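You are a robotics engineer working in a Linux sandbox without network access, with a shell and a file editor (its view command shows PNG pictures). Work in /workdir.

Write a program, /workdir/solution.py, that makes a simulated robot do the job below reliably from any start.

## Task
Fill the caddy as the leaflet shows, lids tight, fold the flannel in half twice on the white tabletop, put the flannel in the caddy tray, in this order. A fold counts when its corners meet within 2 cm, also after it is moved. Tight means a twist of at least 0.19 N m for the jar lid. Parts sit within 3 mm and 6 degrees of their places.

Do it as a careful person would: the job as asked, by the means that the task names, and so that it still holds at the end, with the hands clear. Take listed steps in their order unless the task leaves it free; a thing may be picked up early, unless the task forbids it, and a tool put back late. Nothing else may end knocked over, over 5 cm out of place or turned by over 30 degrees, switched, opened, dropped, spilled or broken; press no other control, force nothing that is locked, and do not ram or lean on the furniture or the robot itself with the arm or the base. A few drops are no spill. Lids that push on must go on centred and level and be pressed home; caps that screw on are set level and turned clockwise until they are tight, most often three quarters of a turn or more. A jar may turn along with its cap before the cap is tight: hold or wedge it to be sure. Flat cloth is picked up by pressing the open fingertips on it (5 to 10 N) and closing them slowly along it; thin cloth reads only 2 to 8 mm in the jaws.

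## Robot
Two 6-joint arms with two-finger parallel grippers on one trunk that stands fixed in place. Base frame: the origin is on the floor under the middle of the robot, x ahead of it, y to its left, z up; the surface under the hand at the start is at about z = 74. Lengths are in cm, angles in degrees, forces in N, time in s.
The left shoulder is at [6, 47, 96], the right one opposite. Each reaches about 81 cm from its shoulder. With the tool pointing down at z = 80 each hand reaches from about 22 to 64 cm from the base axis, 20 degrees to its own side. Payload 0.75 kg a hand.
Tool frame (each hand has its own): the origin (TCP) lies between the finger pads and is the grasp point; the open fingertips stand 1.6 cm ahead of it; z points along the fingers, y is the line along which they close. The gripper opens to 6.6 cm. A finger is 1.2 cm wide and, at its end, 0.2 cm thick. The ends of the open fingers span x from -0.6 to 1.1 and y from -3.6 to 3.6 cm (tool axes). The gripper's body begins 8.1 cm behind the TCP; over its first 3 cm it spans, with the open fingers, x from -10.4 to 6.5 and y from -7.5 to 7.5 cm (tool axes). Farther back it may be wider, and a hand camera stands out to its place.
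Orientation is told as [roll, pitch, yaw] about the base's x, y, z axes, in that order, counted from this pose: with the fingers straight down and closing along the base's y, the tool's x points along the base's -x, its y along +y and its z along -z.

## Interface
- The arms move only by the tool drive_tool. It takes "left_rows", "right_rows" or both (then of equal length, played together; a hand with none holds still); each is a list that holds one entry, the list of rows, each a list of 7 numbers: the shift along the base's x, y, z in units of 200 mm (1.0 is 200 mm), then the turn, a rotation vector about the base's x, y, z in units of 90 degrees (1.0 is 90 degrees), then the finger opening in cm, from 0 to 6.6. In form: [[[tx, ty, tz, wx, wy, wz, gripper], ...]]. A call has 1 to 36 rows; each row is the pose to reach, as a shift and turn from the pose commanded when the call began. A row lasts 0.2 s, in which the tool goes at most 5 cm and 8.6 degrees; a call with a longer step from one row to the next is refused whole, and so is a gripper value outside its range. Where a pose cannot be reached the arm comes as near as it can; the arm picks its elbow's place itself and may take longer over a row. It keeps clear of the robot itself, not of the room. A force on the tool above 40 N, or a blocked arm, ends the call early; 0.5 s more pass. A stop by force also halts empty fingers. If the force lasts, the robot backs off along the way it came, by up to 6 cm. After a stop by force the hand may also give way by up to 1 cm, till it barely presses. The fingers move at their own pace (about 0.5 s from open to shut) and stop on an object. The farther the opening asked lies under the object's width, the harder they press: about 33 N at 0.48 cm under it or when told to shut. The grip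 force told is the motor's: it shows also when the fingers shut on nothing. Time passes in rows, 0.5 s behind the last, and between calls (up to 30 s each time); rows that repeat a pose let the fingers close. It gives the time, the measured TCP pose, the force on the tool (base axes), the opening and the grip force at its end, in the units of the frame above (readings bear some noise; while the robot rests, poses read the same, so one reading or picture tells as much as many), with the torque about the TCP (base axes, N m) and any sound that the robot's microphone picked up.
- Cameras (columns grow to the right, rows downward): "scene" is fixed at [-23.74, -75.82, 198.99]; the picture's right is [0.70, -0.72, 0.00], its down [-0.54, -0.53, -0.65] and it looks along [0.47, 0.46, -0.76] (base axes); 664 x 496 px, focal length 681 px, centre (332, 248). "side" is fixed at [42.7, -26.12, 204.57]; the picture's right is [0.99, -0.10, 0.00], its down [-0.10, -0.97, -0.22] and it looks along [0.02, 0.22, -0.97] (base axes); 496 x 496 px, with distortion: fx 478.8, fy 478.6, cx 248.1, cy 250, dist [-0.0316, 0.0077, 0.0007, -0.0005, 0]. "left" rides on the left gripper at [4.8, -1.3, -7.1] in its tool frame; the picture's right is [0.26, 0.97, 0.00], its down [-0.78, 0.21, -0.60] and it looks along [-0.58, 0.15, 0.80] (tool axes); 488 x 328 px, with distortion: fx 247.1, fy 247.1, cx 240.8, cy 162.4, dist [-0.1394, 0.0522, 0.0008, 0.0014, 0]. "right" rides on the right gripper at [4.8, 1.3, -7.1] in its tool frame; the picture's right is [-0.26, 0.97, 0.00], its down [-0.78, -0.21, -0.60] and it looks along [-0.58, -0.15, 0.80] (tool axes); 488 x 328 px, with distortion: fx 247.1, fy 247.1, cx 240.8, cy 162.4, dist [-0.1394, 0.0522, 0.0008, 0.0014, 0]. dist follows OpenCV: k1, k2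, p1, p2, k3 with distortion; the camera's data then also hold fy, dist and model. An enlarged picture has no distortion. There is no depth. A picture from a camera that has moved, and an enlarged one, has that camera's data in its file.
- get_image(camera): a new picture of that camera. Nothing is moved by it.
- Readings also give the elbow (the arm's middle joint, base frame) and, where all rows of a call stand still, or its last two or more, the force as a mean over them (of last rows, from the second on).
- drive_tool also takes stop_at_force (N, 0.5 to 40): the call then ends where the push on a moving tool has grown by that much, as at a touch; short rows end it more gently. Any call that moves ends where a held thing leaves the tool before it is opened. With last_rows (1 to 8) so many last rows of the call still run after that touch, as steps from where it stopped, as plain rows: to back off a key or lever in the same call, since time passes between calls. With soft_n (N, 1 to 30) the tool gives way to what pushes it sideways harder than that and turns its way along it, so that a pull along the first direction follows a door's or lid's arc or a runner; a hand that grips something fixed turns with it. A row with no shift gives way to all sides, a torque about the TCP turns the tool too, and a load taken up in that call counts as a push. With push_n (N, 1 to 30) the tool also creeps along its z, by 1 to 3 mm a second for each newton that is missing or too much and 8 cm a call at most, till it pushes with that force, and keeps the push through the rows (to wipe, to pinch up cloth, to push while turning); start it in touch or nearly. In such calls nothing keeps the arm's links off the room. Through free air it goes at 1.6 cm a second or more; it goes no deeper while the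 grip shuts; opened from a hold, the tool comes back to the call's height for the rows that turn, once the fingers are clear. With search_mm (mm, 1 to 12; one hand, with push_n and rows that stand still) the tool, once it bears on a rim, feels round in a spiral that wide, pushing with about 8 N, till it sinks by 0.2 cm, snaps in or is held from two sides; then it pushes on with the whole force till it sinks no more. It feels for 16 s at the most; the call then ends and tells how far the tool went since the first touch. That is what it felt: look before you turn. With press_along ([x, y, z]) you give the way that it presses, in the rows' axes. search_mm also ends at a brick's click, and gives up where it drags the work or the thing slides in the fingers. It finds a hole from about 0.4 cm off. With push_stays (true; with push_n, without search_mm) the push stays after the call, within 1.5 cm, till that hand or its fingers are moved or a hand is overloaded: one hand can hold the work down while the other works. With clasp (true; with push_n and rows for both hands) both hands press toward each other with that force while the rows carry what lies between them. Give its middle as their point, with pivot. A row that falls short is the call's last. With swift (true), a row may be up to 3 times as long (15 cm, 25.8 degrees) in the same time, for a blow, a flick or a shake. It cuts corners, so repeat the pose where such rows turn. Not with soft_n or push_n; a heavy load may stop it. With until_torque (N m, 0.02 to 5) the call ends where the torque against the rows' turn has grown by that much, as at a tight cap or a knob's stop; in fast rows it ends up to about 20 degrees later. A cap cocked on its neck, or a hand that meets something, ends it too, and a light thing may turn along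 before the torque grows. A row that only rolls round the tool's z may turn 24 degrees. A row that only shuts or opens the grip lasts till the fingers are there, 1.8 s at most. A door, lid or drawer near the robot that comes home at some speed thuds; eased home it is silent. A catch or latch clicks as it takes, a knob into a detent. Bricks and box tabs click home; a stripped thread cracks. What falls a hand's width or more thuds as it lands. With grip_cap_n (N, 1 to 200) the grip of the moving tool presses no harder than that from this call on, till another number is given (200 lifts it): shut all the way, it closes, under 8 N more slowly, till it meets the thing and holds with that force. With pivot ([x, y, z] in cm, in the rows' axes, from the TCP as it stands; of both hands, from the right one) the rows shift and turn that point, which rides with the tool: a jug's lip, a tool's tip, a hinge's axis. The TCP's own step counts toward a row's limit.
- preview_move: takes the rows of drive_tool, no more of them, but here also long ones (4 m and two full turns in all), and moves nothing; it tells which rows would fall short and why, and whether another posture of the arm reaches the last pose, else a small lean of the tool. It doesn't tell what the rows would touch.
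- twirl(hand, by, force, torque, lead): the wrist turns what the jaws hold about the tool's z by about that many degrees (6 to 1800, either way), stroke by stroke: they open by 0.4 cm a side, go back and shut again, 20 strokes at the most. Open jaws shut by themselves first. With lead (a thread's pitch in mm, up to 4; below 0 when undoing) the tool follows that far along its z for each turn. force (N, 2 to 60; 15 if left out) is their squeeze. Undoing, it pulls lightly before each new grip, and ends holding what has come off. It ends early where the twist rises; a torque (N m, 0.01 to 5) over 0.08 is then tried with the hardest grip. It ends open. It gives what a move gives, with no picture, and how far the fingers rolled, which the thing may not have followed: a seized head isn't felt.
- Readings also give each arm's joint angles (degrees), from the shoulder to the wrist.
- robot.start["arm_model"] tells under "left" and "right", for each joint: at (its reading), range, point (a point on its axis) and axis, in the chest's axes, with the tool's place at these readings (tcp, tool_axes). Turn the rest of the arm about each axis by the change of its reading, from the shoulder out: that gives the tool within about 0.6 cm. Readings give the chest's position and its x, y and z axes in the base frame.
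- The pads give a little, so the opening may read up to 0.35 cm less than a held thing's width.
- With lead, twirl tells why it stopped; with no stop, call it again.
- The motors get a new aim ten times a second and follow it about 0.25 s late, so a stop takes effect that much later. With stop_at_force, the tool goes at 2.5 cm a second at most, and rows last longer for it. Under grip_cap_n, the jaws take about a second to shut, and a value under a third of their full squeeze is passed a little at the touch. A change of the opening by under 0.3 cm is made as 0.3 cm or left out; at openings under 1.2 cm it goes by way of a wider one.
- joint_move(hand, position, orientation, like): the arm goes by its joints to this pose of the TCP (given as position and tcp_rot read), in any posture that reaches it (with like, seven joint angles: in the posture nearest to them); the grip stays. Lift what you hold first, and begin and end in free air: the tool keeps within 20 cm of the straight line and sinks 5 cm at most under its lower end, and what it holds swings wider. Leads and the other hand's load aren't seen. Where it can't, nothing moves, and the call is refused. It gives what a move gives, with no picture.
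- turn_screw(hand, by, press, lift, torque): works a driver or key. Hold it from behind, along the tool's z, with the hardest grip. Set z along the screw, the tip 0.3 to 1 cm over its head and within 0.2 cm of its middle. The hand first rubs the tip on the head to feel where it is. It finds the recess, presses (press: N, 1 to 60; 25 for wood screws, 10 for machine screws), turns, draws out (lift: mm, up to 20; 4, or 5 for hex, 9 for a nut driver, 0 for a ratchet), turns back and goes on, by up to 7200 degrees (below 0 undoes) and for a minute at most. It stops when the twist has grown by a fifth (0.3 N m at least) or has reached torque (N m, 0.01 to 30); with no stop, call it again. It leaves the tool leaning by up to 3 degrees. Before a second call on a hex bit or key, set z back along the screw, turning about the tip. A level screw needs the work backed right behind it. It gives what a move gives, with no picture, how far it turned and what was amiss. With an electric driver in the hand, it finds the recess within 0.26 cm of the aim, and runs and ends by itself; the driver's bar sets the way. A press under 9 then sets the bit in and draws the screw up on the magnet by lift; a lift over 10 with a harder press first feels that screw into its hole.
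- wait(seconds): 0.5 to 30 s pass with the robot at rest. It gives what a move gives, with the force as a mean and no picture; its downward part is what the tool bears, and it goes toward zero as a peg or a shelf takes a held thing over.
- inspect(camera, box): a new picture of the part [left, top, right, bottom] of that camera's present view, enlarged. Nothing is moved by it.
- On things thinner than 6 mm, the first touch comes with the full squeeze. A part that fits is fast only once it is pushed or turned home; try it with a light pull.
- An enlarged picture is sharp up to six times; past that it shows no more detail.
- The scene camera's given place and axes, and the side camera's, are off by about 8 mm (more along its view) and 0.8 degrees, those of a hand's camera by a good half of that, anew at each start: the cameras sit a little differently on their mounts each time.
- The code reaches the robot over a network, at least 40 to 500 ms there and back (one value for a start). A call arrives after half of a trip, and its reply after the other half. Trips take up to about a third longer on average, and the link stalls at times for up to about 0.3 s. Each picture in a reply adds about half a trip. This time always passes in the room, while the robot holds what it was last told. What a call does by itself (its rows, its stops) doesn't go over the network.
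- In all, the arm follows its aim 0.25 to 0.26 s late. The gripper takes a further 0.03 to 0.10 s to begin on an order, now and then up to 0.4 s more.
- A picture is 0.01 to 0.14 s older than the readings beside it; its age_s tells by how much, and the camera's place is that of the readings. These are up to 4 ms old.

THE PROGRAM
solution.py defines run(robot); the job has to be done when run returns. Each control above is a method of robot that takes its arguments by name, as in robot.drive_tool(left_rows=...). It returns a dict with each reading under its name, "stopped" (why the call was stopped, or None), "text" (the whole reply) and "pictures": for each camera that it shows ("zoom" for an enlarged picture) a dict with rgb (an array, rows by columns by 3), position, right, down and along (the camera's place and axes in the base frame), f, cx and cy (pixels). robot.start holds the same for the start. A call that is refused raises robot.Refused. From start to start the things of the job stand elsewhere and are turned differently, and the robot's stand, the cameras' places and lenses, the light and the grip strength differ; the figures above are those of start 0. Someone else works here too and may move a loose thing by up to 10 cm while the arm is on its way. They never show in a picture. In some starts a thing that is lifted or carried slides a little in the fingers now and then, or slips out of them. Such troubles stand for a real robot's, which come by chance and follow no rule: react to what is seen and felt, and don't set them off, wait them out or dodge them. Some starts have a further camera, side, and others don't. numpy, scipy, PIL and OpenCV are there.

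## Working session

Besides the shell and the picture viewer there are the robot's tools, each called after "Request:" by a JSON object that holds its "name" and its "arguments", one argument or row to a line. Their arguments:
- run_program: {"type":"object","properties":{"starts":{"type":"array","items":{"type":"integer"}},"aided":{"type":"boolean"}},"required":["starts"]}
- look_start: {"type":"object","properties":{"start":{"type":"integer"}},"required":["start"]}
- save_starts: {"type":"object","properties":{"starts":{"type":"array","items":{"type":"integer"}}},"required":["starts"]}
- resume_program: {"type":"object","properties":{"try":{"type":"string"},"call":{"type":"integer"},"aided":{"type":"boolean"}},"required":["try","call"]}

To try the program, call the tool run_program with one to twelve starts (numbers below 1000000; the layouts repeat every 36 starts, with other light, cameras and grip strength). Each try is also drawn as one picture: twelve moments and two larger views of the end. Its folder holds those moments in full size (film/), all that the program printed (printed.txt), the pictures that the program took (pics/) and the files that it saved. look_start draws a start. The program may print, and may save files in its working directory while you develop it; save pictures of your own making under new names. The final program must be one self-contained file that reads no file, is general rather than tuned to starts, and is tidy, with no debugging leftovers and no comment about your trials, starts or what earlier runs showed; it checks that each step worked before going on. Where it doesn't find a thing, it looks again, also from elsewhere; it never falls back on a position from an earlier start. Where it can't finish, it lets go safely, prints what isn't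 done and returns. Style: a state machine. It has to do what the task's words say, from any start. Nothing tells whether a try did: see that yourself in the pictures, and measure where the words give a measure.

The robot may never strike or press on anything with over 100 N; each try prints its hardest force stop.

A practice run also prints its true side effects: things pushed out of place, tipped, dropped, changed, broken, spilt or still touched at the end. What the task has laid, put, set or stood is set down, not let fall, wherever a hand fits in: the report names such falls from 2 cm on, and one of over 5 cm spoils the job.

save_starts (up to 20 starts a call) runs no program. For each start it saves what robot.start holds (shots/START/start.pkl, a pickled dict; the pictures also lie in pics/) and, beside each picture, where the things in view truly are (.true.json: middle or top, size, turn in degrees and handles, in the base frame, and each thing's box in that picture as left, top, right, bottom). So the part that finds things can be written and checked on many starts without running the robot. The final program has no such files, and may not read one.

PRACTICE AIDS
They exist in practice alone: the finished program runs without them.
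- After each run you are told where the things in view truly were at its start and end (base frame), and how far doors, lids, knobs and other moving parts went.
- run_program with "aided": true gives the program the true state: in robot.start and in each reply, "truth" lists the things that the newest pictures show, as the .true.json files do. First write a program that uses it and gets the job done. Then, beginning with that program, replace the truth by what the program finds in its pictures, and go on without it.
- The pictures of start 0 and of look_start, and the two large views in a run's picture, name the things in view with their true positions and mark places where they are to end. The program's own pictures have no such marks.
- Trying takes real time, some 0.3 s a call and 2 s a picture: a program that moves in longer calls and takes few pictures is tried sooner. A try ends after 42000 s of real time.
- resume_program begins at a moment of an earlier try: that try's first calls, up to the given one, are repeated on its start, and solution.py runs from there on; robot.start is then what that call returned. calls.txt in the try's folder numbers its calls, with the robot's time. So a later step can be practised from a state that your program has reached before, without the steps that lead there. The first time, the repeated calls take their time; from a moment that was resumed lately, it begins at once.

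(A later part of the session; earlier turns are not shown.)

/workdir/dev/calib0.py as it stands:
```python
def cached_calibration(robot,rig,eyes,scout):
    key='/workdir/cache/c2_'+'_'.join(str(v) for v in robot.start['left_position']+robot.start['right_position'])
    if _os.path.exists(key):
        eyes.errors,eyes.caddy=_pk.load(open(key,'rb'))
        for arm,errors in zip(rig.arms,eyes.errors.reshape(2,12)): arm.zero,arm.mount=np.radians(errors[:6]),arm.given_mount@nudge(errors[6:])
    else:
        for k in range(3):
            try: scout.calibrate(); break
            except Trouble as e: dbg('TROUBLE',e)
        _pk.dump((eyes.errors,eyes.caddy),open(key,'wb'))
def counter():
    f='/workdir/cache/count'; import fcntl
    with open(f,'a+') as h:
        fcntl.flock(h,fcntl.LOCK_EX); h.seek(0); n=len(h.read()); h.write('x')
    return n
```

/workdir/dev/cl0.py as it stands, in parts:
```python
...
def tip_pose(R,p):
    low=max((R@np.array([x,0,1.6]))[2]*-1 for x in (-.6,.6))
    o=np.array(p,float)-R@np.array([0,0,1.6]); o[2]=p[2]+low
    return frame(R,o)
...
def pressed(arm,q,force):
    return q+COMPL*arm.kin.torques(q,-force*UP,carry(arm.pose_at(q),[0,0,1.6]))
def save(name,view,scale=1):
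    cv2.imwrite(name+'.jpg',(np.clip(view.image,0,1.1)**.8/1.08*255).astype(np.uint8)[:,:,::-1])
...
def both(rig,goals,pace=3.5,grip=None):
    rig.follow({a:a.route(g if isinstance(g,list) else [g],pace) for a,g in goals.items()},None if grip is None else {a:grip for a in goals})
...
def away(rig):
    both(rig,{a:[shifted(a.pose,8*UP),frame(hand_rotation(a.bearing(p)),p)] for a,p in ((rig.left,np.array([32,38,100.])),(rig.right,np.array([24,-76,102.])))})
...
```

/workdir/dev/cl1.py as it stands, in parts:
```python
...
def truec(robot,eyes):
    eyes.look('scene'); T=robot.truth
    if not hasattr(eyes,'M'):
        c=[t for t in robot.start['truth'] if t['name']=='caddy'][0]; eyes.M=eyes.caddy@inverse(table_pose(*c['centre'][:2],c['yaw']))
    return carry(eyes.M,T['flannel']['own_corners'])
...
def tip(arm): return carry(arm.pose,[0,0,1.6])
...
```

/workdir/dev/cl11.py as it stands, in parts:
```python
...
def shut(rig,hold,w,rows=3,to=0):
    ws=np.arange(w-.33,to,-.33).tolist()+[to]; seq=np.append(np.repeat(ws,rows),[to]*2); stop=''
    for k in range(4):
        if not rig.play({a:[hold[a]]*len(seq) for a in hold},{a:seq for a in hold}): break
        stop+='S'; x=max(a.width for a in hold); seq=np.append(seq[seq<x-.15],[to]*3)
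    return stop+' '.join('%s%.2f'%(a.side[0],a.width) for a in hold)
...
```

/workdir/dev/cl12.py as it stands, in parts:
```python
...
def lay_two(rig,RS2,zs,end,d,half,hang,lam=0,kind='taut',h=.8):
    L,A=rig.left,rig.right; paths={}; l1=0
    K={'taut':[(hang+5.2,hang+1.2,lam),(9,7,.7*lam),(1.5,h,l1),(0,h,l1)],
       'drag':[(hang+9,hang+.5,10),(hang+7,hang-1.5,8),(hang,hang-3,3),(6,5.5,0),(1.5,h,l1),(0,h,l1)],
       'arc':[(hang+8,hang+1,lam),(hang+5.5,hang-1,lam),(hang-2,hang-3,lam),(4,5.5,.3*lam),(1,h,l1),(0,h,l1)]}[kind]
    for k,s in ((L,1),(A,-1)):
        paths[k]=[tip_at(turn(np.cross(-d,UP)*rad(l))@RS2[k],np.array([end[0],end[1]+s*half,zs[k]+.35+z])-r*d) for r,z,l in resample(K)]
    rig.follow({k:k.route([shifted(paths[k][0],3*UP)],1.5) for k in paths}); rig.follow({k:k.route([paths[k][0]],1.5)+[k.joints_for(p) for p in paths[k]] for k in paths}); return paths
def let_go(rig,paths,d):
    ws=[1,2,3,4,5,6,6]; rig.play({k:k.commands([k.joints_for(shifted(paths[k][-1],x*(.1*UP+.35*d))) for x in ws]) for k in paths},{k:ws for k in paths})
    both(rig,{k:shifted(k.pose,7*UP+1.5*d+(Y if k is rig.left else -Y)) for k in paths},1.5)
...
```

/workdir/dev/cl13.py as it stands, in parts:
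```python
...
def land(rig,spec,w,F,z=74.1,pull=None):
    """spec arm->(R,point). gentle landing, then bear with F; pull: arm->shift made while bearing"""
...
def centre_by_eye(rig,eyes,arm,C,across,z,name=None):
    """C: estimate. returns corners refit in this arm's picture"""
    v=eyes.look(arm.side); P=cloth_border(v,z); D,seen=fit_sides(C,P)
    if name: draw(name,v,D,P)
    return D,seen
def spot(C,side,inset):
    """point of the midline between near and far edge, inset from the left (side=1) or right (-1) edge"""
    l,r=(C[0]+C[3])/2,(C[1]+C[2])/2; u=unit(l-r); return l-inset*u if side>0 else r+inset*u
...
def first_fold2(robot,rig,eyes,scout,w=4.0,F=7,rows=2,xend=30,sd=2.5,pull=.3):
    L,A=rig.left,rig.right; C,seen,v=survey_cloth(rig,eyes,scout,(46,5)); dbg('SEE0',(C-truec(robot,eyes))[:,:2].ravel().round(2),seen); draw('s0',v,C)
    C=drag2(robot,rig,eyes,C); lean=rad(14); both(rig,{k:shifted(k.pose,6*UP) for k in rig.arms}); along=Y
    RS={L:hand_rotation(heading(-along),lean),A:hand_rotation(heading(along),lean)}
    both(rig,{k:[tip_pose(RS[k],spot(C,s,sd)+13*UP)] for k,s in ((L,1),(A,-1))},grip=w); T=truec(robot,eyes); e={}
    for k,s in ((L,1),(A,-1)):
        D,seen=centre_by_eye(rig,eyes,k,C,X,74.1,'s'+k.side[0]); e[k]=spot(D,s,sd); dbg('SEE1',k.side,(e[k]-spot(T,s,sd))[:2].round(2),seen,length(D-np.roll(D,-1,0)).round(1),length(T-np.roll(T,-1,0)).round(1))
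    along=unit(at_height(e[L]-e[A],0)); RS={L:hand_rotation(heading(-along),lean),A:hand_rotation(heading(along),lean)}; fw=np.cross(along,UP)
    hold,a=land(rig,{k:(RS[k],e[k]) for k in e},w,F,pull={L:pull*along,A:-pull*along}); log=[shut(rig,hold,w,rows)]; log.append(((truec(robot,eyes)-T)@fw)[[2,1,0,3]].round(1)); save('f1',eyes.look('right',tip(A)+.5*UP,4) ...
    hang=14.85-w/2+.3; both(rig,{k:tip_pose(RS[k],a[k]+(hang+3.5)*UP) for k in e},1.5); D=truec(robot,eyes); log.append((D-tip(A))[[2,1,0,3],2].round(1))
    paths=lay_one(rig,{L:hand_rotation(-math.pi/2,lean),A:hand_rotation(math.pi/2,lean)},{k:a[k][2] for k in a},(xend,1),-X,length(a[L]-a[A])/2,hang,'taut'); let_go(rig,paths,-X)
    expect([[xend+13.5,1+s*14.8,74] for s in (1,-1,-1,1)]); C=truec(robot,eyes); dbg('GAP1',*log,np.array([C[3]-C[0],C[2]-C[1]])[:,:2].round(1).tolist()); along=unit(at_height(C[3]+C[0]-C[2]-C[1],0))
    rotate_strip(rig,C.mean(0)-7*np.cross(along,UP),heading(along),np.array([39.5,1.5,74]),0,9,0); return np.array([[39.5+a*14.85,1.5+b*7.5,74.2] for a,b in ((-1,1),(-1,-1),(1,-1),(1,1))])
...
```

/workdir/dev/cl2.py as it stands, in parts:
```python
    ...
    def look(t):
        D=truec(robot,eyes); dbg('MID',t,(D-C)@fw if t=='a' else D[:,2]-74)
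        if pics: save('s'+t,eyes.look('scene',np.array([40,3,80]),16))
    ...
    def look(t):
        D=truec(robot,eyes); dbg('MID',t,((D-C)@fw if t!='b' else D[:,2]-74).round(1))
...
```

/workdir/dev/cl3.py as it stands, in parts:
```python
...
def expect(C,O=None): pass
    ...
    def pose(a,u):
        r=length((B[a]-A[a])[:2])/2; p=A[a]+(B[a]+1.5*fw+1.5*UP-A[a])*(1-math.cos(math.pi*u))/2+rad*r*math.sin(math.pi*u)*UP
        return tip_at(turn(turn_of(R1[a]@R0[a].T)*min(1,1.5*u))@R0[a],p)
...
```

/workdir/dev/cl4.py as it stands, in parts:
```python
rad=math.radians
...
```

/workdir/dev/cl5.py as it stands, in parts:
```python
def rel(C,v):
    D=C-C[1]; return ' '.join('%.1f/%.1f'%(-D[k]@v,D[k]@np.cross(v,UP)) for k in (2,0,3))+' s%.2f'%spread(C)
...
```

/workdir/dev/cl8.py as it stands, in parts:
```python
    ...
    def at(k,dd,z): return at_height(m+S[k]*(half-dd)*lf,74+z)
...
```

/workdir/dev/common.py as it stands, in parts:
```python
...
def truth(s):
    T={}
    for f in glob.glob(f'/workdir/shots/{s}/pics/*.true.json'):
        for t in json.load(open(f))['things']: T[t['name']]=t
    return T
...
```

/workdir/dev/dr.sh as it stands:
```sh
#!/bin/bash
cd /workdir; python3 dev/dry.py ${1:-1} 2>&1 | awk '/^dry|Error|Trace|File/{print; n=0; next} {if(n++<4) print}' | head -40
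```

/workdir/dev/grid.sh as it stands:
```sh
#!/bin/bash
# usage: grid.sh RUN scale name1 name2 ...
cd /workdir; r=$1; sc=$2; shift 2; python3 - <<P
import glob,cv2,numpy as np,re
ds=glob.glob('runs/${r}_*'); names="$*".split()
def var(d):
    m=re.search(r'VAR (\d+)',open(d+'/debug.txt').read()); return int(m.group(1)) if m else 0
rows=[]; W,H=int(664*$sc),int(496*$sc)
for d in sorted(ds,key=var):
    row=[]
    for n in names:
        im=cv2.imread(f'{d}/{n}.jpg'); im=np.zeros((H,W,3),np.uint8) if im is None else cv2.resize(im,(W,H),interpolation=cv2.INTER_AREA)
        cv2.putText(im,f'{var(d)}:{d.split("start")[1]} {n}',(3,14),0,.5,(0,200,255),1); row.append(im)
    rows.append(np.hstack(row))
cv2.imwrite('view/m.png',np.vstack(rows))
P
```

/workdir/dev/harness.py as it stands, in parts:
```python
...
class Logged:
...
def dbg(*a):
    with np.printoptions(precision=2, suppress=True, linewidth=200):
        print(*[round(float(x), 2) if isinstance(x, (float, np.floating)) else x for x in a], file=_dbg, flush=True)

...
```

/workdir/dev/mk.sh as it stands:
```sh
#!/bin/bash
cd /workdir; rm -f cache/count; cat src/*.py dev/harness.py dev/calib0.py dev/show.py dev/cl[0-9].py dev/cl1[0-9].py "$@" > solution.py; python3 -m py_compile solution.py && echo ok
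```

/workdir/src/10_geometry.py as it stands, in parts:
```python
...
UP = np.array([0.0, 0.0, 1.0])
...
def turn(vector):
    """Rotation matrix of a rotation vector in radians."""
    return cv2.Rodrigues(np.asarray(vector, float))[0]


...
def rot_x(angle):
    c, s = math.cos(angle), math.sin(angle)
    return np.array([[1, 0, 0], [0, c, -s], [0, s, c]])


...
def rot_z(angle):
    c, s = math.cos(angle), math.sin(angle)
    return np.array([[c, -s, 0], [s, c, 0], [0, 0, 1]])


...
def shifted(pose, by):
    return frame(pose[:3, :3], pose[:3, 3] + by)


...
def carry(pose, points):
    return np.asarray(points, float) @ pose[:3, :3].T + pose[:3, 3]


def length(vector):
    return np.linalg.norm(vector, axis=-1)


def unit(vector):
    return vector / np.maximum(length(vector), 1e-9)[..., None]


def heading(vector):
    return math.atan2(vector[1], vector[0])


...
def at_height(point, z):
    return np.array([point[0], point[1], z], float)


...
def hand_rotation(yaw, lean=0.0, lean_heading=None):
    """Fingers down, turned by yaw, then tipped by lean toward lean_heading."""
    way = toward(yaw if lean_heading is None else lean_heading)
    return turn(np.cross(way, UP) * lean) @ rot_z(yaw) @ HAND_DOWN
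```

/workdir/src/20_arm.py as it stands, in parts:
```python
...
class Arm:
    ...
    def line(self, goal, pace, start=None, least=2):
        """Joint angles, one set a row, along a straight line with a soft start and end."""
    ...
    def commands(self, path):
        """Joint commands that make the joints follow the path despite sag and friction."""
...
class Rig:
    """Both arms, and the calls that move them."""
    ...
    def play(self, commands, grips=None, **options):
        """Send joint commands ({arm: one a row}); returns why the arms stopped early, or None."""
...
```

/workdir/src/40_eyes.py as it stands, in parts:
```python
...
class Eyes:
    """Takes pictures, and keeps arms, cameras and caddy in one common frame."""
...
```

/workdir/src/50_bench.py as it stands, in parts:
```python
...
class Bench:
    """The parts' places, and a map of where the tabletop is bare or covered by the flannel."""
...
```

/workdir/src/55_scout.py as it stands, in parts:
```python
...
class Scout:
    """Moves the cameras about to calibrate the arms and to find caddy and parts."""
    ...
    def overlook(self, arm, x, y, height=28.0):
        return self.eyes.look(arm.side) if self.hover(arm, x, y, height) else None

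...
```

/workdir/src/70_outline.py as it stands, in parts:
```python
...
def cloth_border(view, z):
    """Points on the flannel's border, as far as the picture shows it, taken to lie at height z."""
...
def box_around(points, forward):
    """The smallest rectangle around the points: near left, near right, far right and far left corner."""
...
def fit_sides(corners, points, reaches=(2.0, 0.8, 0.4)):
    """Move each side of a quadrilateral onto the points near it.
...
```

```bash
cd /workdir
cat > dev/cl14.py <<'E'
def survey_cloth(rig,eyes,scout,at,forward=X,z=74.1,xs=(-11,8)):
    P=[]
    for dx in xs:
        v=scout.overlook(rig.right,at[0]+dx,at[1],30.0); P.append(cloth_border(v,z))
    P=np.vstack(P); C,seen=fit_sides(box_around(P,forward),P); return C,seen,v
def feel_level(rig,spec,z,F=7,tilt=2.5):
    h={a:[] for a in spec}
    for k,s in enumerate((-1,1)):
        P={a:tip_pose(R@rot_x(s*rad(tilt)),at_height(g,z+.15)) for a,(R,g) in spec.items()}
        both(rig,{a:shifted(P[a],(1.2 if k else 3)*UP) for a in P},2 if k else 3.5,grip=6.6); both(rig,{a:shifted(P[a],.7*UP) for a in P},1)
        cs={a:a.commands(a.line(P[a],.3,least=3)) for a in P}; rig.play({a:cs[a]+[pressed(a,cs[a][-1],f) for f in (F/2,F)] for a in P})
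        for a in P: h[a].append(carry(a.pose,[[x,s*3.4,1.6] for x in(-.6,.6)])[:,2].min() if False else carry(a.pose,[[x,y*3.4,1.6] for x in(-.6,.6) for y in (-1,1)])[:,2].reshape(2,2).min(0))
        both(rig,{a:shifted(a.pose,1.0*UP) for a in P},1)
    out={}
    for a in spec:
        lo=[int(np.argmin(x)) for x in h[a]]; hy={lo[k]:h[a][k][lo[k]] for k in (0,1)}
        if len(hy)<2: out[a]=(spec[a][0],z); dbg('LEVEL?',h[a]); continue
        R=spec[a][0]; want=(hy[1]-hy[0])/6.8; ax=np.cross(unit(at_height(R[:,1],0)),UP); out[a]=(turn(ax*want)@R,(hy[0]+hy[1])/2); dbg('LEVEL',a.side,round(math.degrees(want),2),round(out[a][1]-74,2),out[a][0][2,1]*6.8,hy[1]-hy[0])
    return out
def second_fold3(robot,rig,eyes,C,lays,w=6.6,F=11,rows=3,sl=3.0,sr=2.5,lean=22,xend=30,pull=.25,level=True):
    L,A=rig.left,rig.right; lf=Y; R0={L:hand_rotation(heading(lf),rad(lean),heading(-lf)),A:hand_rotation(heading(-lf),rad(lean),heading(lf))}; sides=((L,1,sl),(A,-1,sr))
    both(rig,{k:tip_pose(R0[k],spot(C,s,d)+13*UP+s*2*lf) for k,s,d in sides},grip=w); lev={k:(R0[k],73.9) for k in R0}
    if level:
        lev=feel_level(rig,{k:(R0[k],spot(C,s,d)) for k,s,d in sides},73.9); both(rig,{k:tip_pose(R0[k],spot(C,s,d)+13*UP+s*2*lf) for k,s,d in sides},grip=w)
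    T=truec(robot,eyes); e={}; fT=unit(at_height(T[3]+T[0]-T[2]-T[1],0)); fws=[]
    for k,s,d in sides:
        D,seen=centre_by_eye(rig,eyes,k,C,X,74.2,'t'+k.side[0]); edge=(D[3],D[0]) if s>0 else (D[2],D[1]); f=unit(edge[0]-edge[1]); fws.append(f); e[k]=np.mean(edge,0)-s*d*np.cross(UP,f)
        dbg('SEE2',k.side,round((e[k]-T.mean(0))@fT,2),round((e[k]-T.mean(0))@np.cross(UP,fT),2),seen,length(D-np.roll(D,-1,0)).round(1),'hd',np.degrees([heading(f),heading(fT)]).round(1))
    fw=unit(sum(fws)); lf=np.cross(UP,fw); RS={k:rot_z(heading(fw))@lev[k][0] for k in e}
    hold,a=land(rig,{k:(RS[k],e[k]) for k in e},w,F,np.mean([lev[k][1] for k in e]),pull={L:pull*lf,A:-pull*lf}); dbg('ROLL',*[round(math.degrees(k.pose[2,1]-RS[k][2,1]),2) for k in e],*[k.force[2] for k in e])
    log=[shut(rig,hold,w,rows)]; log.append(((truec(robot,eyes)-T)@fw)[[2,1,0,3]].round(1)); save('t1',eyes.look('right',tip(A)+.5*UP,5))
    hang=14.85-w/2+.3; RS2={k:hand_rotation(s*math.pi/2,rad(lean),-s*math.pi/2) for k,s in ((L,1),(A,-1))}
    for i,kw in enumerate(lays):
        both(rig,{k:tip_pose(RS[k],a[k]+(hang+3.5)*UP) for k in e},1.5); D=truec(robot,eyes); log.append('\n  hang z%s y%s'%((D-D[1])[[2,0,3],2].round(1),(D-D[1])[[2,0,3],1].round(1)))
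        paths=lay_two(rig,RS2,{k:a[k][2] for k in a},(xend,1.5),-X,length(a[L]-a[A])/2,hang,**kw); log.append('%s '%list(kw.values())+rel(truec(robot,eyes),-X))
    let_go(rig,paths,-X); away(rig)
    c=np.array([xend+12,-6,74]); expect([c]*4,[c,c-14.8*X,c+14.8*(Y-X),c+14.8*Y]); G=truec(robot,eyes); save('t4',eyes.look('scene',c+7*(Y-X),12)); dbg('FOLD2',*log,'END',rel(G,-X),robot.truth['flannel'].get('size')); return G
E
sed -i "s/dbg('GAP1',\*log,np.array(\[C\[3\]-C\[0\],C\[2\]-C\[1\]\])\[:,:2\].round(1).tolist())/dbg('GAP1',*log,np.array([C[3]-C[0],C[2]-C[1]])[:,:2].round(1).tolist(),robot.truth['flannel'].get('size'))/" dev/cl13.py
cat > dev/exp46.py <<'E'
LS=[dict(lam=25,kind='arc'),dict(lam=0,kind='drag')]
def main(robot):
    robot=Logged(robot); n=counter(); rig=Rig(robot); eyes=Eyes(rig); bench=Bench(eyes); scout=Scout(rig,eyes,bench); cached_calibration(robot,rig,eyes,scout); dbg('VAR',n)
    C=first_fold2(robot,rig,eyes,scout); G=second_fold3(robot,rig,eyes,C,LS[n%2:]+LS[:n%2],F=20)
E
dev/mk.sh dev/exp46.py && dev/dr.sh 1; grep -h LAND runs/061_start33/debug.txt runs/061_start213/debug.txt
```

```text
ok
dry 0 done
LAND [ 0.02 -0.05  0.13 -0.12  0.02  0.16 -0.13] [ 0.04  0.01 -0.1   0.09 -0.1  -0.1   0.09]
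LAND [ 0.06 -0.02  0.09  0.    0.06  0.12 -0.32] [-0.08 -0.1   0.06  0.12 -0.03  0.05  0.42]
LAND [ 0.1  -0.05  0.1  -0.16  0.02  0.09 -0.4 ] [-0.02 -0.07  0.1   0.15 -0.02  0.11  0.42]
LAND [-0.09  0.15  0.18 -0.13  0.19  0.19 -0.15] [ 0.08  0.03  0.04  0.08 -0.15  0.07  0.1 ]
LAND [-0.01 -0.    0.15 -0.11  0.24  0.18 -0.37] [ 0.05 -0.02  0.1  -0.06 -0.07  0.12  0.25]
LAND [-0.03  0.03  0.19 -0.22  0.24  0.16 -0.42] [ 0.03  0.02 -0.07 -0.06 -0.07 -0.08  0.18]
```

Request:
{"name": "run_program", "arguments": {
  "starts": [33,105,141,177,213,249],
  "aided": true
}}

```text
start 33: the program ran to its end; ended at 165 s after 84 calls; force stops 0; side effects: none; picture: runs/062_start33/film.png
truly, at the start (base frame, cm): caddy middle [46.9, -31.0, 75.5], turned 70.0 degrees; soaking jar middle [32.6, 28.0, 76.8], turned -9.0 degrees; ring sieve middle [32.9, 40.0, 76.3], turned 20.0 degrees; silver wash bottle middle [48.6, 54.4, 78.5], turned 135.0 degrees; eye loupe middle [44.2, 34.2, 76.2], turned -122.0 degrees; ring brush middle [26.3, 32.2, 78.5], turned -59.0 degrees; jar lid middle [54.0, 41.6, 74.7], turned 42.0 degrees; bottle cap middle [50.0, 23.3, 75.0], turned -127.0 degrees; flannel middle [47.0, 6.3, 74.2], its own corners [[30.8, 19.1, 74.1], [33.7, -9.3, 74.3], [63.2, -6.6, 74.1], [60.5, 21.9, 74.1]], 97% lying open; white tabletop top [56.2, 7.5, 74.0], turned -90.0 degrees; caddy tray top [42.6, -29.5, 74.8], turned 70.0 degrees
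truly, at the end (base frame, cm): caddy middle [46.9, -31.0, 75.5], turned 70.0 degrees; soaking jar middle [32.6, 28.0, 76.8], turned -9.0 degrees; ring sieve middle [32.9, 40.0, 76.3], turned 20.0 degrees; silver wash bottle middle [48.6, 54.4, 78.5], turned 135.0 degrees; eye loupe middle [44.2, 34.2, 76.2], turned -122.0 degrees; ring brush middle [26.3, 32.2, 78.5], turned -59.0 degrees; jar lid middle [54.0, 41.6, 74.7], turned 42.0 degrees; bottle cap middle [50.0, 23.3, 75.0], turned -127.0 degrees; flannel middle [34.7, 1.7, 74.6], its own corners [[41.5, -5.7, 74.1], [42.9, -3.2, 74.1], [40.2, -5.8, 74.1], [41.9, -6.2, 74.1]], 26% lying open; white tabletop top [56.2, 7.5, 74.0], turned -90.0 degrees; caddy tray top [42.6, -29.5, 74.8], turned 70.0 degrees

start 105: the program ran to its end; ended at 161 s after 80 calls; force stops 0; side effects: none; picture: runs/062_start105/film.png
truly, at the start (base frame, cm): caddy middle [46.9, -31.1, 75.5], turned 70.0 degrees; soaking jar middle [32.6, 27.9, 76.8], turned -9.0 degrees; ring sieve middle [32.9, 40.0, 76.3], turned 20.0 degrees; silver wash bottle middle [48.6, 54.3, 78.5], turned 135.0 degrees; eye loupe middle [44.2, 34.2, 76.2], turned -122.0 degrees; ring brush middle [26.3, 32.2, 78.5], turned -59.0 degrees; jar lid middle [54.0, 41.6, 74.7], turned 42.0 degrees; bottle cap middle [50.0, 23.3, 75.0], turned -127.0 degrees; flannel middle [47.0, 6.3, 74.2], its own corners [[30.8, 19.1, 74.1], [33.6, -9.3, 74.3], [63.2, -6.6, 74.1], [60.5, 21.9, 74.1]], 97% lying open; white tabletop top [56.2, 7.5, 74.0], turned -90.0 degrees; caddy tray top [42.6, -29.5, 74.8], turned 70.0 degrees
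truly, at the end (base frame, cm): caddy middle [46.9, -31.1, 75.5], turned 70.0 degrees; soaking jar middle [32.6, 27.9, 76.8], turned -9.0 degrees; ring sieve middle [32.9, 40.0, 76.3], turned 20.0 degrees; silver wash bottle middle [48.6, 54.3, 78.5], turned 135.0 degrees; eye loupe middle [44.2, 34.2, 76.2], turned -122.0 degrees; ring brush middle [26.3, 32.2, 78.5], turned -59.0 degrees; jar lid middle [54.0, 41.6, 74.7], turned 42.0 degrees; bottle cap middle [50.0, 23.3, 75.0], turned -127.0 degrees; flannel middle [33.6, 1.5, 74.8], its own corners [[40.3, -6.1, 74.1], [40.0, -4.1, 74.1], [37.3, -6.9, 74.1], [41.3, -6.2, 74.1]], 26% lying open; white tabletop top [56.2, 7.5, 74.0], turned -90.0 degrees; caddy tray top [42.6, -29.5, 74.8], turned 70.0 degrees

start 141: the program ran to its end; ended at 179 s after 84 calls; force stops 0; side effects: none; picture: runs/062_start141/film.png
truly, at the start (base frame, cm): caddy middle [46.9, -31.1, 75.5], turned 70.0 degrees; soaking jar middle [32.6, 27.9, 76.8], turned -9.0 degrees; ring sieve middle [32.9, 40.0, 76.3], turned 20.0 degrees; silver wash bottle middle [48.6, 54.3, 78.5], turned 135.0 degrees; eye loupe middle [44.2, 34.2, 76.2], turned -122.0 degrees; ring brush middle [26.3, 32.2, 78.5], turned -59.0 degrees; jar lid middle [54.0, 41.6, 74.7], turned 42.0 degrees; bottle cap middle [50.0, 23.3, 75.0], turned -127.0 degrees; flannel middle [47.0, 6.3, 74.2], its own corners [[30.8, 19.1, 74.1], [33.6, -9.3, 74.3], [63.2, -6.6, 74.1], [60.5, 21.9, 74.1]], 97% lying open; white tabletop top [56.2, 7.5, 74.0], turned -90.0 degrees; caddy tray top [42.6, -29.5, 74.8], turned 70.0 degrees
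truly, at the end (base frame, cm): caddy middle [46.9, -31.1, 75.5], turned 70.0 degrees; soaking jar middle [32.6, 27.9, 76.8], turned -9.0 degrees; ring sieve middle [32.9, 40.0, 76.3], turned 20.0 degrees; silver wash bottle middle [48.6, 54.3, 78.5], turned 135.0 degrees; eye loupe middle [44.2, 34.2, 76.2], turned -122.0 degrees; ring brush middle [26.3, 32.2, 78.5], turned -59.0 degrees; jar lid middle [54.0, 41.6, 74.7], turned 42.0 degrees; bottle cap middle [50.0, 23.3, 75.0], turned -127.0 degrees; flannel middle [34.5, 2.1, 74.5], its own corners [[41.5, -5.3, 74.2], [43.8, -1.3, 74.6], [40.5, -4.7, 74.1], [42.0, -5.7, 74.2]], 27% lying open; white tabletop top [56.2, 7.5, 74.0], turned -90.0 degrees; caddy tray top [42.6, -29.5, 74.8], turned 70.0 degrees

start 177: the program ran to its end; ended at 168 s after 84 calls; force stops 0; side effects: none; picture: runs/062_start177/film.png
truly, at the start (base frame, cm): caddy middle [46.9, -31.1, 75.5], turned 70.0 degrees; soaking jar middle [32.6, 27.9, 76.8], turned -9.0 degrees; ring sieve middle [32.9, 40.0, 76.3], turned 20.0 degrees; silver wash bottle middle [48.6, 54.3, 78.5], turned 135.0 degrees; eye loupe middle [44.2, 34.2, 76.2], turned -122.0 degrees; ring brush middle [26.3, 32.2, 78.5], turned -59.0 degrees; jar lid middle [54.0, 41.6, 74.7], turned 42.0 degrees; bottle cap middle [50.0, 23.3, 75.0], turned -127.0 degrees; flannel middle [47.0, 6.3, 74.2], its own corners [[30.8, 19.1, 74.1], [33.6, -9.3, 74.3], [63.2, -6.6, 74.1], [60.5, 21.9, 74.1]], 97% lying open; white tabletop top [56.2, 7.5, 74.0], turned -90.0 degrees; caddy tray top [42.6, -29.5, 74.8], turned 70.0 degrees
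truly, at the end (base frame, cm): caddy middle [46.9, -31.1, 75.5], turned 70.0 degrees; soaking jar middle [32.6, 27.9, 76.8], turned -9.0 degrees; ring sieve middle [32.9, 40.0, 76.3], turned 20.0 degrees; silver wash bottle middle [48.6, 54.3, 78.5], turned 135.0 degrees; eye loupe middle [44.2, 34.2, 76.2], turned -122.0 degrees; ring brush middle [26.3, 32.2, 78.5], turned -59.0 degrees; jar lid middle [54.0, 41.6, 74.7], turned 42.0 degrees; bottle cap middle [50.0, 23.3, 75.0], turned -127.0 degrees; flannel middle [35.0, 1.6, 74.7], its own corners [[42.1, -5.0, 74.2], [44.4, -2.2, 74.6], [40.9, -5.8, 74.1], [42.1, -5.9, 74.3]], 28% lying open; white tabletop top [56.2, 7.5, 74.0], turned -90.0 degrees; caddy tray top [42.6, -29.5, 74.8], turned 70.0 degrees

start 213: the program ran to its end; ended at 177 s after 83 calls; force stops 0; side effects: none; picture: runs/062_start213/film.png
truly, at the start (base frame, cm): caddy middle [46.9, -31.0, 75.5], turned 70.0 degrees; soaking jar middle [32.6, 28.0, 76.8], turned -9.0 degrees; ring sieve middle [32.9, 40.0, 76.3], turned 20.0 degrees; silver wash bottle middle [48.6, 54.4, 78.5], turned 135.0 degrees; eye loupe middle [44.2, 34.2, 76.2], turned -122.0 degrees; ring brush middle [26.3, 32.2, 78.5], turned -59.0 degrees; jar lid middle [54.0, 41.6, 74.7], turned 42.0 degrees; bottle cap middle [50.0, 23.3, 75.0], turned -127.0 degrees; flannel middle [47.0, 6.3, 74.2], its own corners [[30.8, 19.1, 74.1], [33.7, -9.3, 74.3], [63.2, -6.6, 74.1], [60.5, 21.9, 74.1]], 97% lying open; white tabletop top [56.2, 7.5, 74.0], turned -90.0 degrees; caddy tray top [42.6, -29.5, 74.8], turned 70.0 degrees
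truly, at the end (base frame, cm): caddy middle [46.9, -31.0, 75.5], turned 70.0 degrees; soaking jar middle [32.6, 28.0, 76.8], turned -9.0 degrees; ring sieve middle [32.9, 40.0, 76.3], turned 20.0 degrees; silver wash bottle middle [48.6, 54.4, 78.5], turned 135.0 degrees; eye loupe middle [44.2, 34.2, 76.2], turned -122.0 degrees; ring brush middle [26.3, 32.2, 78.5], turned -59.0 degrees; jar lid middle [54.0, 41.6, 74.7], turned 42.0 degrees; bottle cap middle [50.0, 23.3, 75.0], turned -127.0 degrees; flannel middle [34.2, 2.2, 74.8], its own corners [[41.3, -5.0, 74.1], [42.5, -1.6, 74.1], [40.1, -5.2, 74.1], [41.7, -5.6, 74.1]], 26% lying open; white tabletop top [56.2, 7.5, 74.0], turned -90.0 degrees; caddy tray top [42.6, -29.5, 74.8], turned 70.0 degrees

start 249: the program ran to its end; ended at 161 s after 79 calls; force stops 0; side effects: none; picture: runs/062_start249/film.png
truly, at the start (base frame, cm): caddy middle [46.9, -31.0, 75.5], turned 70.0 degrees; soaking jar middle [32.6, 28.0, 76.8], turned -9.0 degrees; ring sieve middle [32.9, 40.0, 76.3], turned 20.0 degrees; silver wash bottle middle [48.6, 54.4, 78.5], turned 135.0 degrees; eye loupe middle [44.2, 34.2, 76.2], turned -122.0 degrees; ring brush middle [26.3, 32.2, 78.5], turned -59.0 degrees; jar lid middle [54.0, 41.6, 74.7], turned 42.0 degrees; bottle cap middle [50.0, 23.3, 75.0], turned -127.0 degrees; flannel middle [47.0, 6.3, 74.2], its own corners [[30.8, 19.1, 74.1], [33.7, -9.3, 74.3], [63.2, -6.6, 74.1], [60.5, 21.9, 74.1]], 97% lying open; white tabletop top [56.2, 7.5, 74.0], turned -90.0 degrees; caddy tray top [42.6, -29.5, 74.8], turned 70.0 degrees
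truly, at the end (base frame, cm): caddy middle [46.9, -31.0, 75.5], turned 70.0 degrees; soaking jar middle [32.6, 28.0, 76.8], turned -9.0 degrees; ring sieve middle [32.9, 40.0, 76.3], turned 20.0 degrees; silver wash bottle middle [48.6, 54.4, 78.5], turned 135.0 degrees; eye loupe middle [44.2, 34.2, 76.2], turned -122.0 degrees; ring brush middle [26.3, 32.2, 78.5], turned -59.0 degrees; jar lid middle [54.0, 41.6, 74.7], turned 42.0 degrees; bottle cap middle [50.0, 23.3, 75.0], turned -127.0 degrees; flannel middle [34.6, 2.0, 74.5], its own corners [[41.8, -5.2, 74.1], [42.5, -3.3, 74.1], [40.6, -5.2, 74.1], [41.9, -5.6, 74.2]], 27% lying open; white tabletop top [56.2, 7.5, 74.0], turned -90.0 degrees; caddy tray top [42.6, -29.5, 74.8], turned 70.0 degrees
```

```bash
cd /workdir && for d in runs/062_*; do echo $d; grep -E 'SEE[12]|LEVEL|ROLL|GAP1|FOLD2|hang|STOP|CRASH' $d/debug.txt | cut -c1-150 | sed -e 's/\[0\.[0-9 .]*\] \[[0-9 .]*\]//' ; done; dev/grid.sh 062 0.45 t1 t4
```

```text
runs/062_start105
SEE1 left [ 0.04 -0.2 ]  [29.7 29.8 29.6 29.8]
SEE1 right [-0.23  0.08]  [29.7 29.8 29.6 29.8]
GAP1 l0.20 r0.20 [-1.7  1.8  2.1 -1.3] [-13.6 -13.6 -13.6 -13.6] [[0.7, 0.5], [1.0, 0.4]] None
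LEVEL left -0.13 -0.02 -0.02 -0.02
LEVEL right 0.02 -0.16 0.0 0.0
SEE2 left 0.24 11.21  hd [2.4 1.7]
SEE2 right 0.07 2.04  hd [1.9 1.7]
ROLL -0.02 -0.07 13.9 16.8
FOLD2 SSl0.34 r0.36 [ 2.7  2.3 -3.3 -3.6] 
  hang z[ 1.3 -0.4 -0.4] y[-1.  -0.3 -0.9] [0, 'drag'] -2.3/-2.6 2.3/-1.2 2.8/-1.5 s5.22 
  hang z[ 0.7 -0.2 -0.2] y[-0.6 -1.1 -1.7] [25, 'arc'] -2.7/-2.8 0.2/-1.9 1.3/-2.1 s4.06 END -2.7/-2.8 0.3/-2.0 1.3/-2.1 s4.06 None
runs/062_start141
SEE1 left [ 0.03 -0.3 ]  [29.8 29.8 29.6 29.9]
SEE1 right [-0.22  0.05]  [29.8 29.8 29.6 29.9]
GAP1 l0.22 r0.22 [-1.7  1.8  1.8 -1.7] [-13.7 -13.7 -13.6 -13.6] [[0.6, 0.3], [1.0, 0.4]] None
LEVEL left -0.0 -0.05 -0.0 -0.0
LEVEL right 0.41 -0.1 0.05 0.05
SEE2 left 0.23 11.08  hd [3.1 2.8]
SEE2 right -0.1 2.0  hd [3.2 2.8]
ROLL -0.06 -0.05 15.2 16.1
FOLD2 SSSl0.35 r0.33 [ 2.7  1.7 -3.  -3.2] 
  hang z[1.8 1.6 1.7] y[-2.8 -1.7 -2.6] [25, 'arc'] -2.7/-3.4 -1.7/-3.9 -1.4/-4.4 s4.62 
  hang z[2.3 2.4 2.4] y[-3.6 -3.9 -4.6] [0, 'drag'] -3.3/-3.4 -2.4/-4.0 -1.8/-4.5 s4.86 END -3.3/-3.4 -2.3/-4.0 -1.8/-4.4 s4.77 None
runs/062_start177
SEE1 left [ 0.08 -0.28]  [29.8 29.7 29.6 29.8]
SEE1 right [-0.35 -0.01]  [29.8 29.7 29.6 29.8]
GAP1 l0.21 r0.23 [-1.4  2.   1.8 -1.7] [-13.6 -13.6 -13.4 -13.5] [[0.5, 0.1], [0.9, 0.4]] None
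LEVEL left 0.17 -0.09 0.02 0.02
LEVEL right 0.09 -0.17 0.01 0.01
SEE2 left 0.01 11.25  hd [3.2 2.6]
SEE2 right -0.17 2.06  hd [2.9 2.6]
ROLL -0.21 0.17 15.8 15.3
FOLD2 SSSl0.29 r0.42 [ 3.2  1.4 -2.6 -2.7] 
  hang z[3.  2.8 3. ] y[-2.8 -2.1 -2.7] [0, 'drag'] -3.8/-4.3 -1.9/-3.8 -1.8/-4.4 s5.75 
  hang z[2.6 2.4 2.6] y[-3.6 -3.  -3.7] [25, 'arc'] -3.5/-3.6 -2.3/-2.7 -2.2/-3.6 s5.05 END -3.5/-3.6 -2.3/-2.8 -2.3/-3.7 s5.05 None
runs/062_start213
SEE1 left [-0.   -0.08]  [29.7 29.7 29.7 29.8]
SEE1 right [-0.08  0.28]  [29.7 29.7 29.7 29.8]
GAP1 l0.19 r0.19 [-1.8  1.6  1.8 -1.7] [-13.6 -13.6 -13.6 -13.5] [[0.5, 0.6], [1.1, 0.4]] None
LEVEL left -0.23 0.13 -0.03 -0.03
LEVEL right -0.07 -0.2 -0.01 -0.01
SEE2 left 0.27 11.17  hd [3.  2.2]
SEE2 right 0.13 2.1  hd [2.7 2.2]
ROLL -0.07 -0.04 14.6 18.4
FOLD2 SSl0.38 r0.38 [ 3.6  3.4 -2.6 -3. ] 
  hang z[1.8 1.5 1.6] y[-2.4 -0.5 -1.8] [0, 'drag'] -1.9/-3.9 -0.8/-5.1 -0.2/-5.3 s5.31 
  hang z[1.4 1.2 1.3] y[-3.5 -2.5 -3.5] [25, 'arc'] -2.4/-3.7 -1.1/-3.4 -0.8/-4.0 s4.41 END -2.4/-3.6 -1.2/-3.4 -0.8/-4.0 s4.33 None
runs/062_start249
SEE1 left [ 0.15 -0.41]  [29.8 29.8 29.7 29.8]
SEE1 right [-0.44  0.08]  [29.8 29.8 29.7 29.8]
GAP1 l0.21 r0.19 [-1.8  1.7  1.9 -1.6] [-13.7 -13.7 -13.7 -13.7] [[0.4, 0.3], [0.6, 0.2]] None
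LEVEL left -0.09 -0.3 -0.01 -0.01
LEVEL right 0.07 -0.12 0.01 0.01
SEE2 left 0.18 11.35  hd [1.6 1.6]
SEE2 right -0.26 2.05  hd [1.8 1.6]
ROLL -0.0 0.04 16.6 16.8
FOLD2 l0.63 r1.14 [ 2.5  2.3 -2.7 -2.8] 
  hang z[1.3 1.3 1.4] y[-2.  -2.1 -2.6] [25, 'arc'] -1.9/-2.0 -1.0/-1.8 -0.7/-2.2 s2.76 
  hang z[1.5 1.3 1.4] y[-2.1 -1.9 -2.4] [0, 'drag'] -1.9/-1.9 -0.7/-1.8 -0.6/-2.3 s2.69 END -1.9/-1.9 -0.7/-1.9 -0.6/-2.3 s2.69 None
runs/062_start33
SEE1 left [ 0.06 -0.21]  [29.8 29.8 29.7 29.9]
SEE1 right [-0.15  0.16]  [29.8 29.8 29.7 29.9]
GAP1 l0.20 r0.20 [-1.7  1.8  1.7 -1.8] [-13.6 -13.6 -13.3 -13.3] [[1.0, 0.2], [0.9, 0.2]] None
LEVEL left -0.05 -0.08 -0.01 -0.01
LEVEL right 0.29 -0.14 0.03 0.03
SEE2 left 0.23 11.22  hd [3.5 3.3]
SEE2 right -0.03 2.07  hd [3.2 3.3]
ROLL -0.21 0.01 14.8 15.7
FOLD2 SSSl0.41 r0.36 [ 3.5  2.2 -3.1 -3.2] 
  hang z[1.5 1.4 1.5] y[-2.6 -1.9 -2.8] [25, 'arc'] -1.9/-2.5 -0.5/-2.8 -0.2/-3.5 s3.51 
  hang z[2. 2. 2.] y[-2.6 -2.5 -3.4] [0, 'drag'] -2.6/-2.6 -1.3/-2.5 -0.8/-3.0 s3.68 END -2.7/-2.6 -1.4/-2.5 -1.0/-3.0 s3.75 None
```

View /workdir/view/m.png

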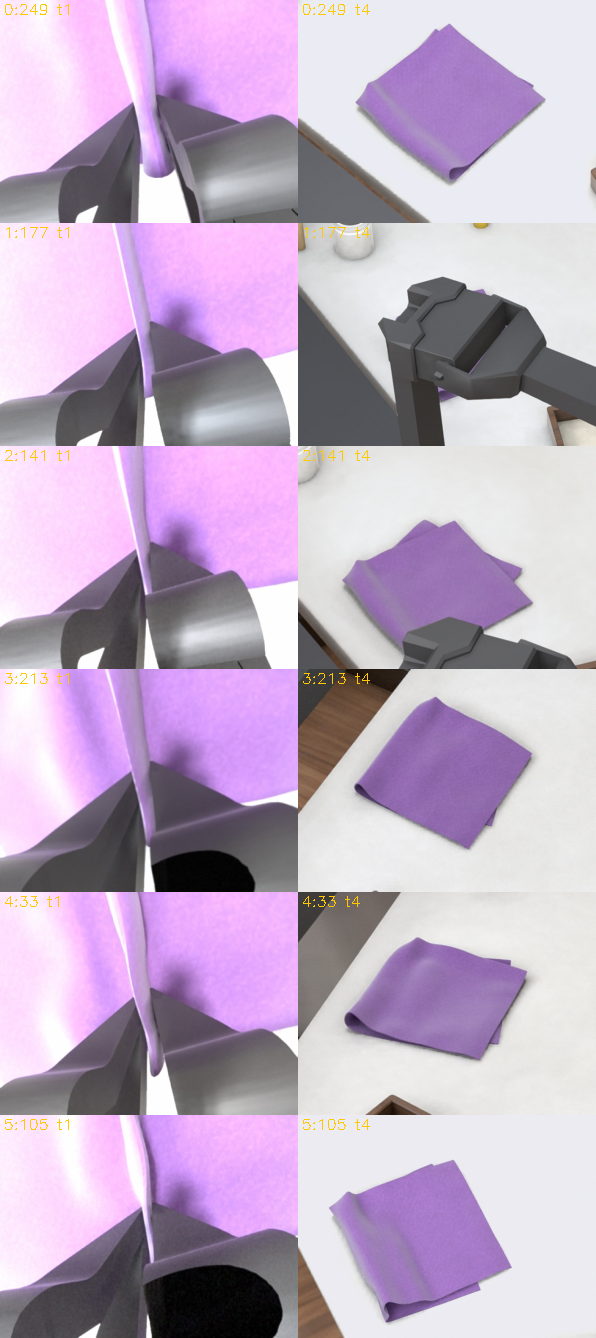

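```bash
cd /workdir
cat > dev/exp47.py <<'E'
VS=[dict(sr=2.5,F=11),dict(sr=4.0,F=11),dict(sr=4.0,F=11,w=4.4),dict(sr=2.5,F=11,w=4.4)]
def probe(robot,rig,eyes,C,w=6.6,F=11,rows=3,sl=3.0,sr=2.5,lean=22):
    L,A=rig.left,rig.right; lf=Y; R0={L:hand_rotation(heading(lf),rad(lean),heading(-lf)),A:hand_rotation(heading(-lf),rad(lean),heading(lf))}; sides=((L,1,sl),(A,-1,sr))
    away(rig); save('q0',eyes.look('scene',C.mean(0),16))
    both(rig,{k:tip_pose(R0[k],spot(C,s,d)+13*UP+s*2*lf) for k,s,d in sides},grip=w)
    T=truec(robot,eyes); e={}; fws=[]; dbg('STRIP',(T-T.mean(0)).round(1).tolist())
    for k,s,d in sides:
        D,seen=centre_by_eye(rig,eyes,k,C,X,74.2); edge=(D[3],D[0]) if s>0 else (D[2],D[1]); f=unit(edge[0]-edge[1]); fws.append(f); e[k]=np.mean(edge,0)-s*d*np.cross(UP,f)
    fw=unit(sum(fws)); lf=np.cross(UP,fw); RS={k:rot_z(heading(fw))@R0[k] for k in e}
    hold,a=land(rig,{k:(RS[k],e[k]) for k in e},w,F,73.9); xs=[w,w,w-1.3,(w-1.3)*.62,(w-1.3)*.28,0]
    for i,(x0,x1) in enumerate(zip(xs,xs[1:])):
        seq=np.repeat(np.linspace(x0,x1,max(2,int(round((x0-x1)/.33))+1))[1:],rows); s=rig.play({k:[hold[k]]*len(seq) for k in hold},{k:seq for k in hold})
        if s: rig.play({k:[hold[k]]*3 for k in hold},{k:x1 for k in hold})
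        D=truec(robot,eyes); save('p%d'%i,eyes.look('right',tip(A)-1.0*lf+.7*UP,4.5)); dbg('ST %.1f'%x1,'S' if s else '','%.2f %.2f'%(L.width,A.width),((D-T)@fw)[[2,1,0,3]].round(1),((D-T)@lf)[[2,1,0,3]].round(1),(tip(A)-a[A]).round(2))
    both(rig,{k:tip_pose(RS[k],a[k]+(14.85-w/2+3.8)*UP) for k in e},1.5); D=truec(robot,eyes); dbg('hang z%s y%s x%s'%tuple((D-D[1])[[2,0,3],j].round(1) for j in (2,1,0)),D[1,2]-tip(A)[2]); save('p5',eyes.look('scene',tip(A)-5*UP,11))
def main(robot):
    robot=Logged(robot); n=counter(); rig=Rig(robot); eyes=Eyes(rig); bench=Bench(eyes); scout=Scout(rig,eyes,bench); cached_calibration(robot,rig,eyes,scout); dbg('VAR',n,VS[n%4])
    C=first_fold2(robot,rig,eyes,scout); probe(robot,rig,eyes,C,**VS[n%4])
E
dev/mk.sh dev/exp47.py && dev/dr.sh 1
```

```text
ok
dry 0 done
```

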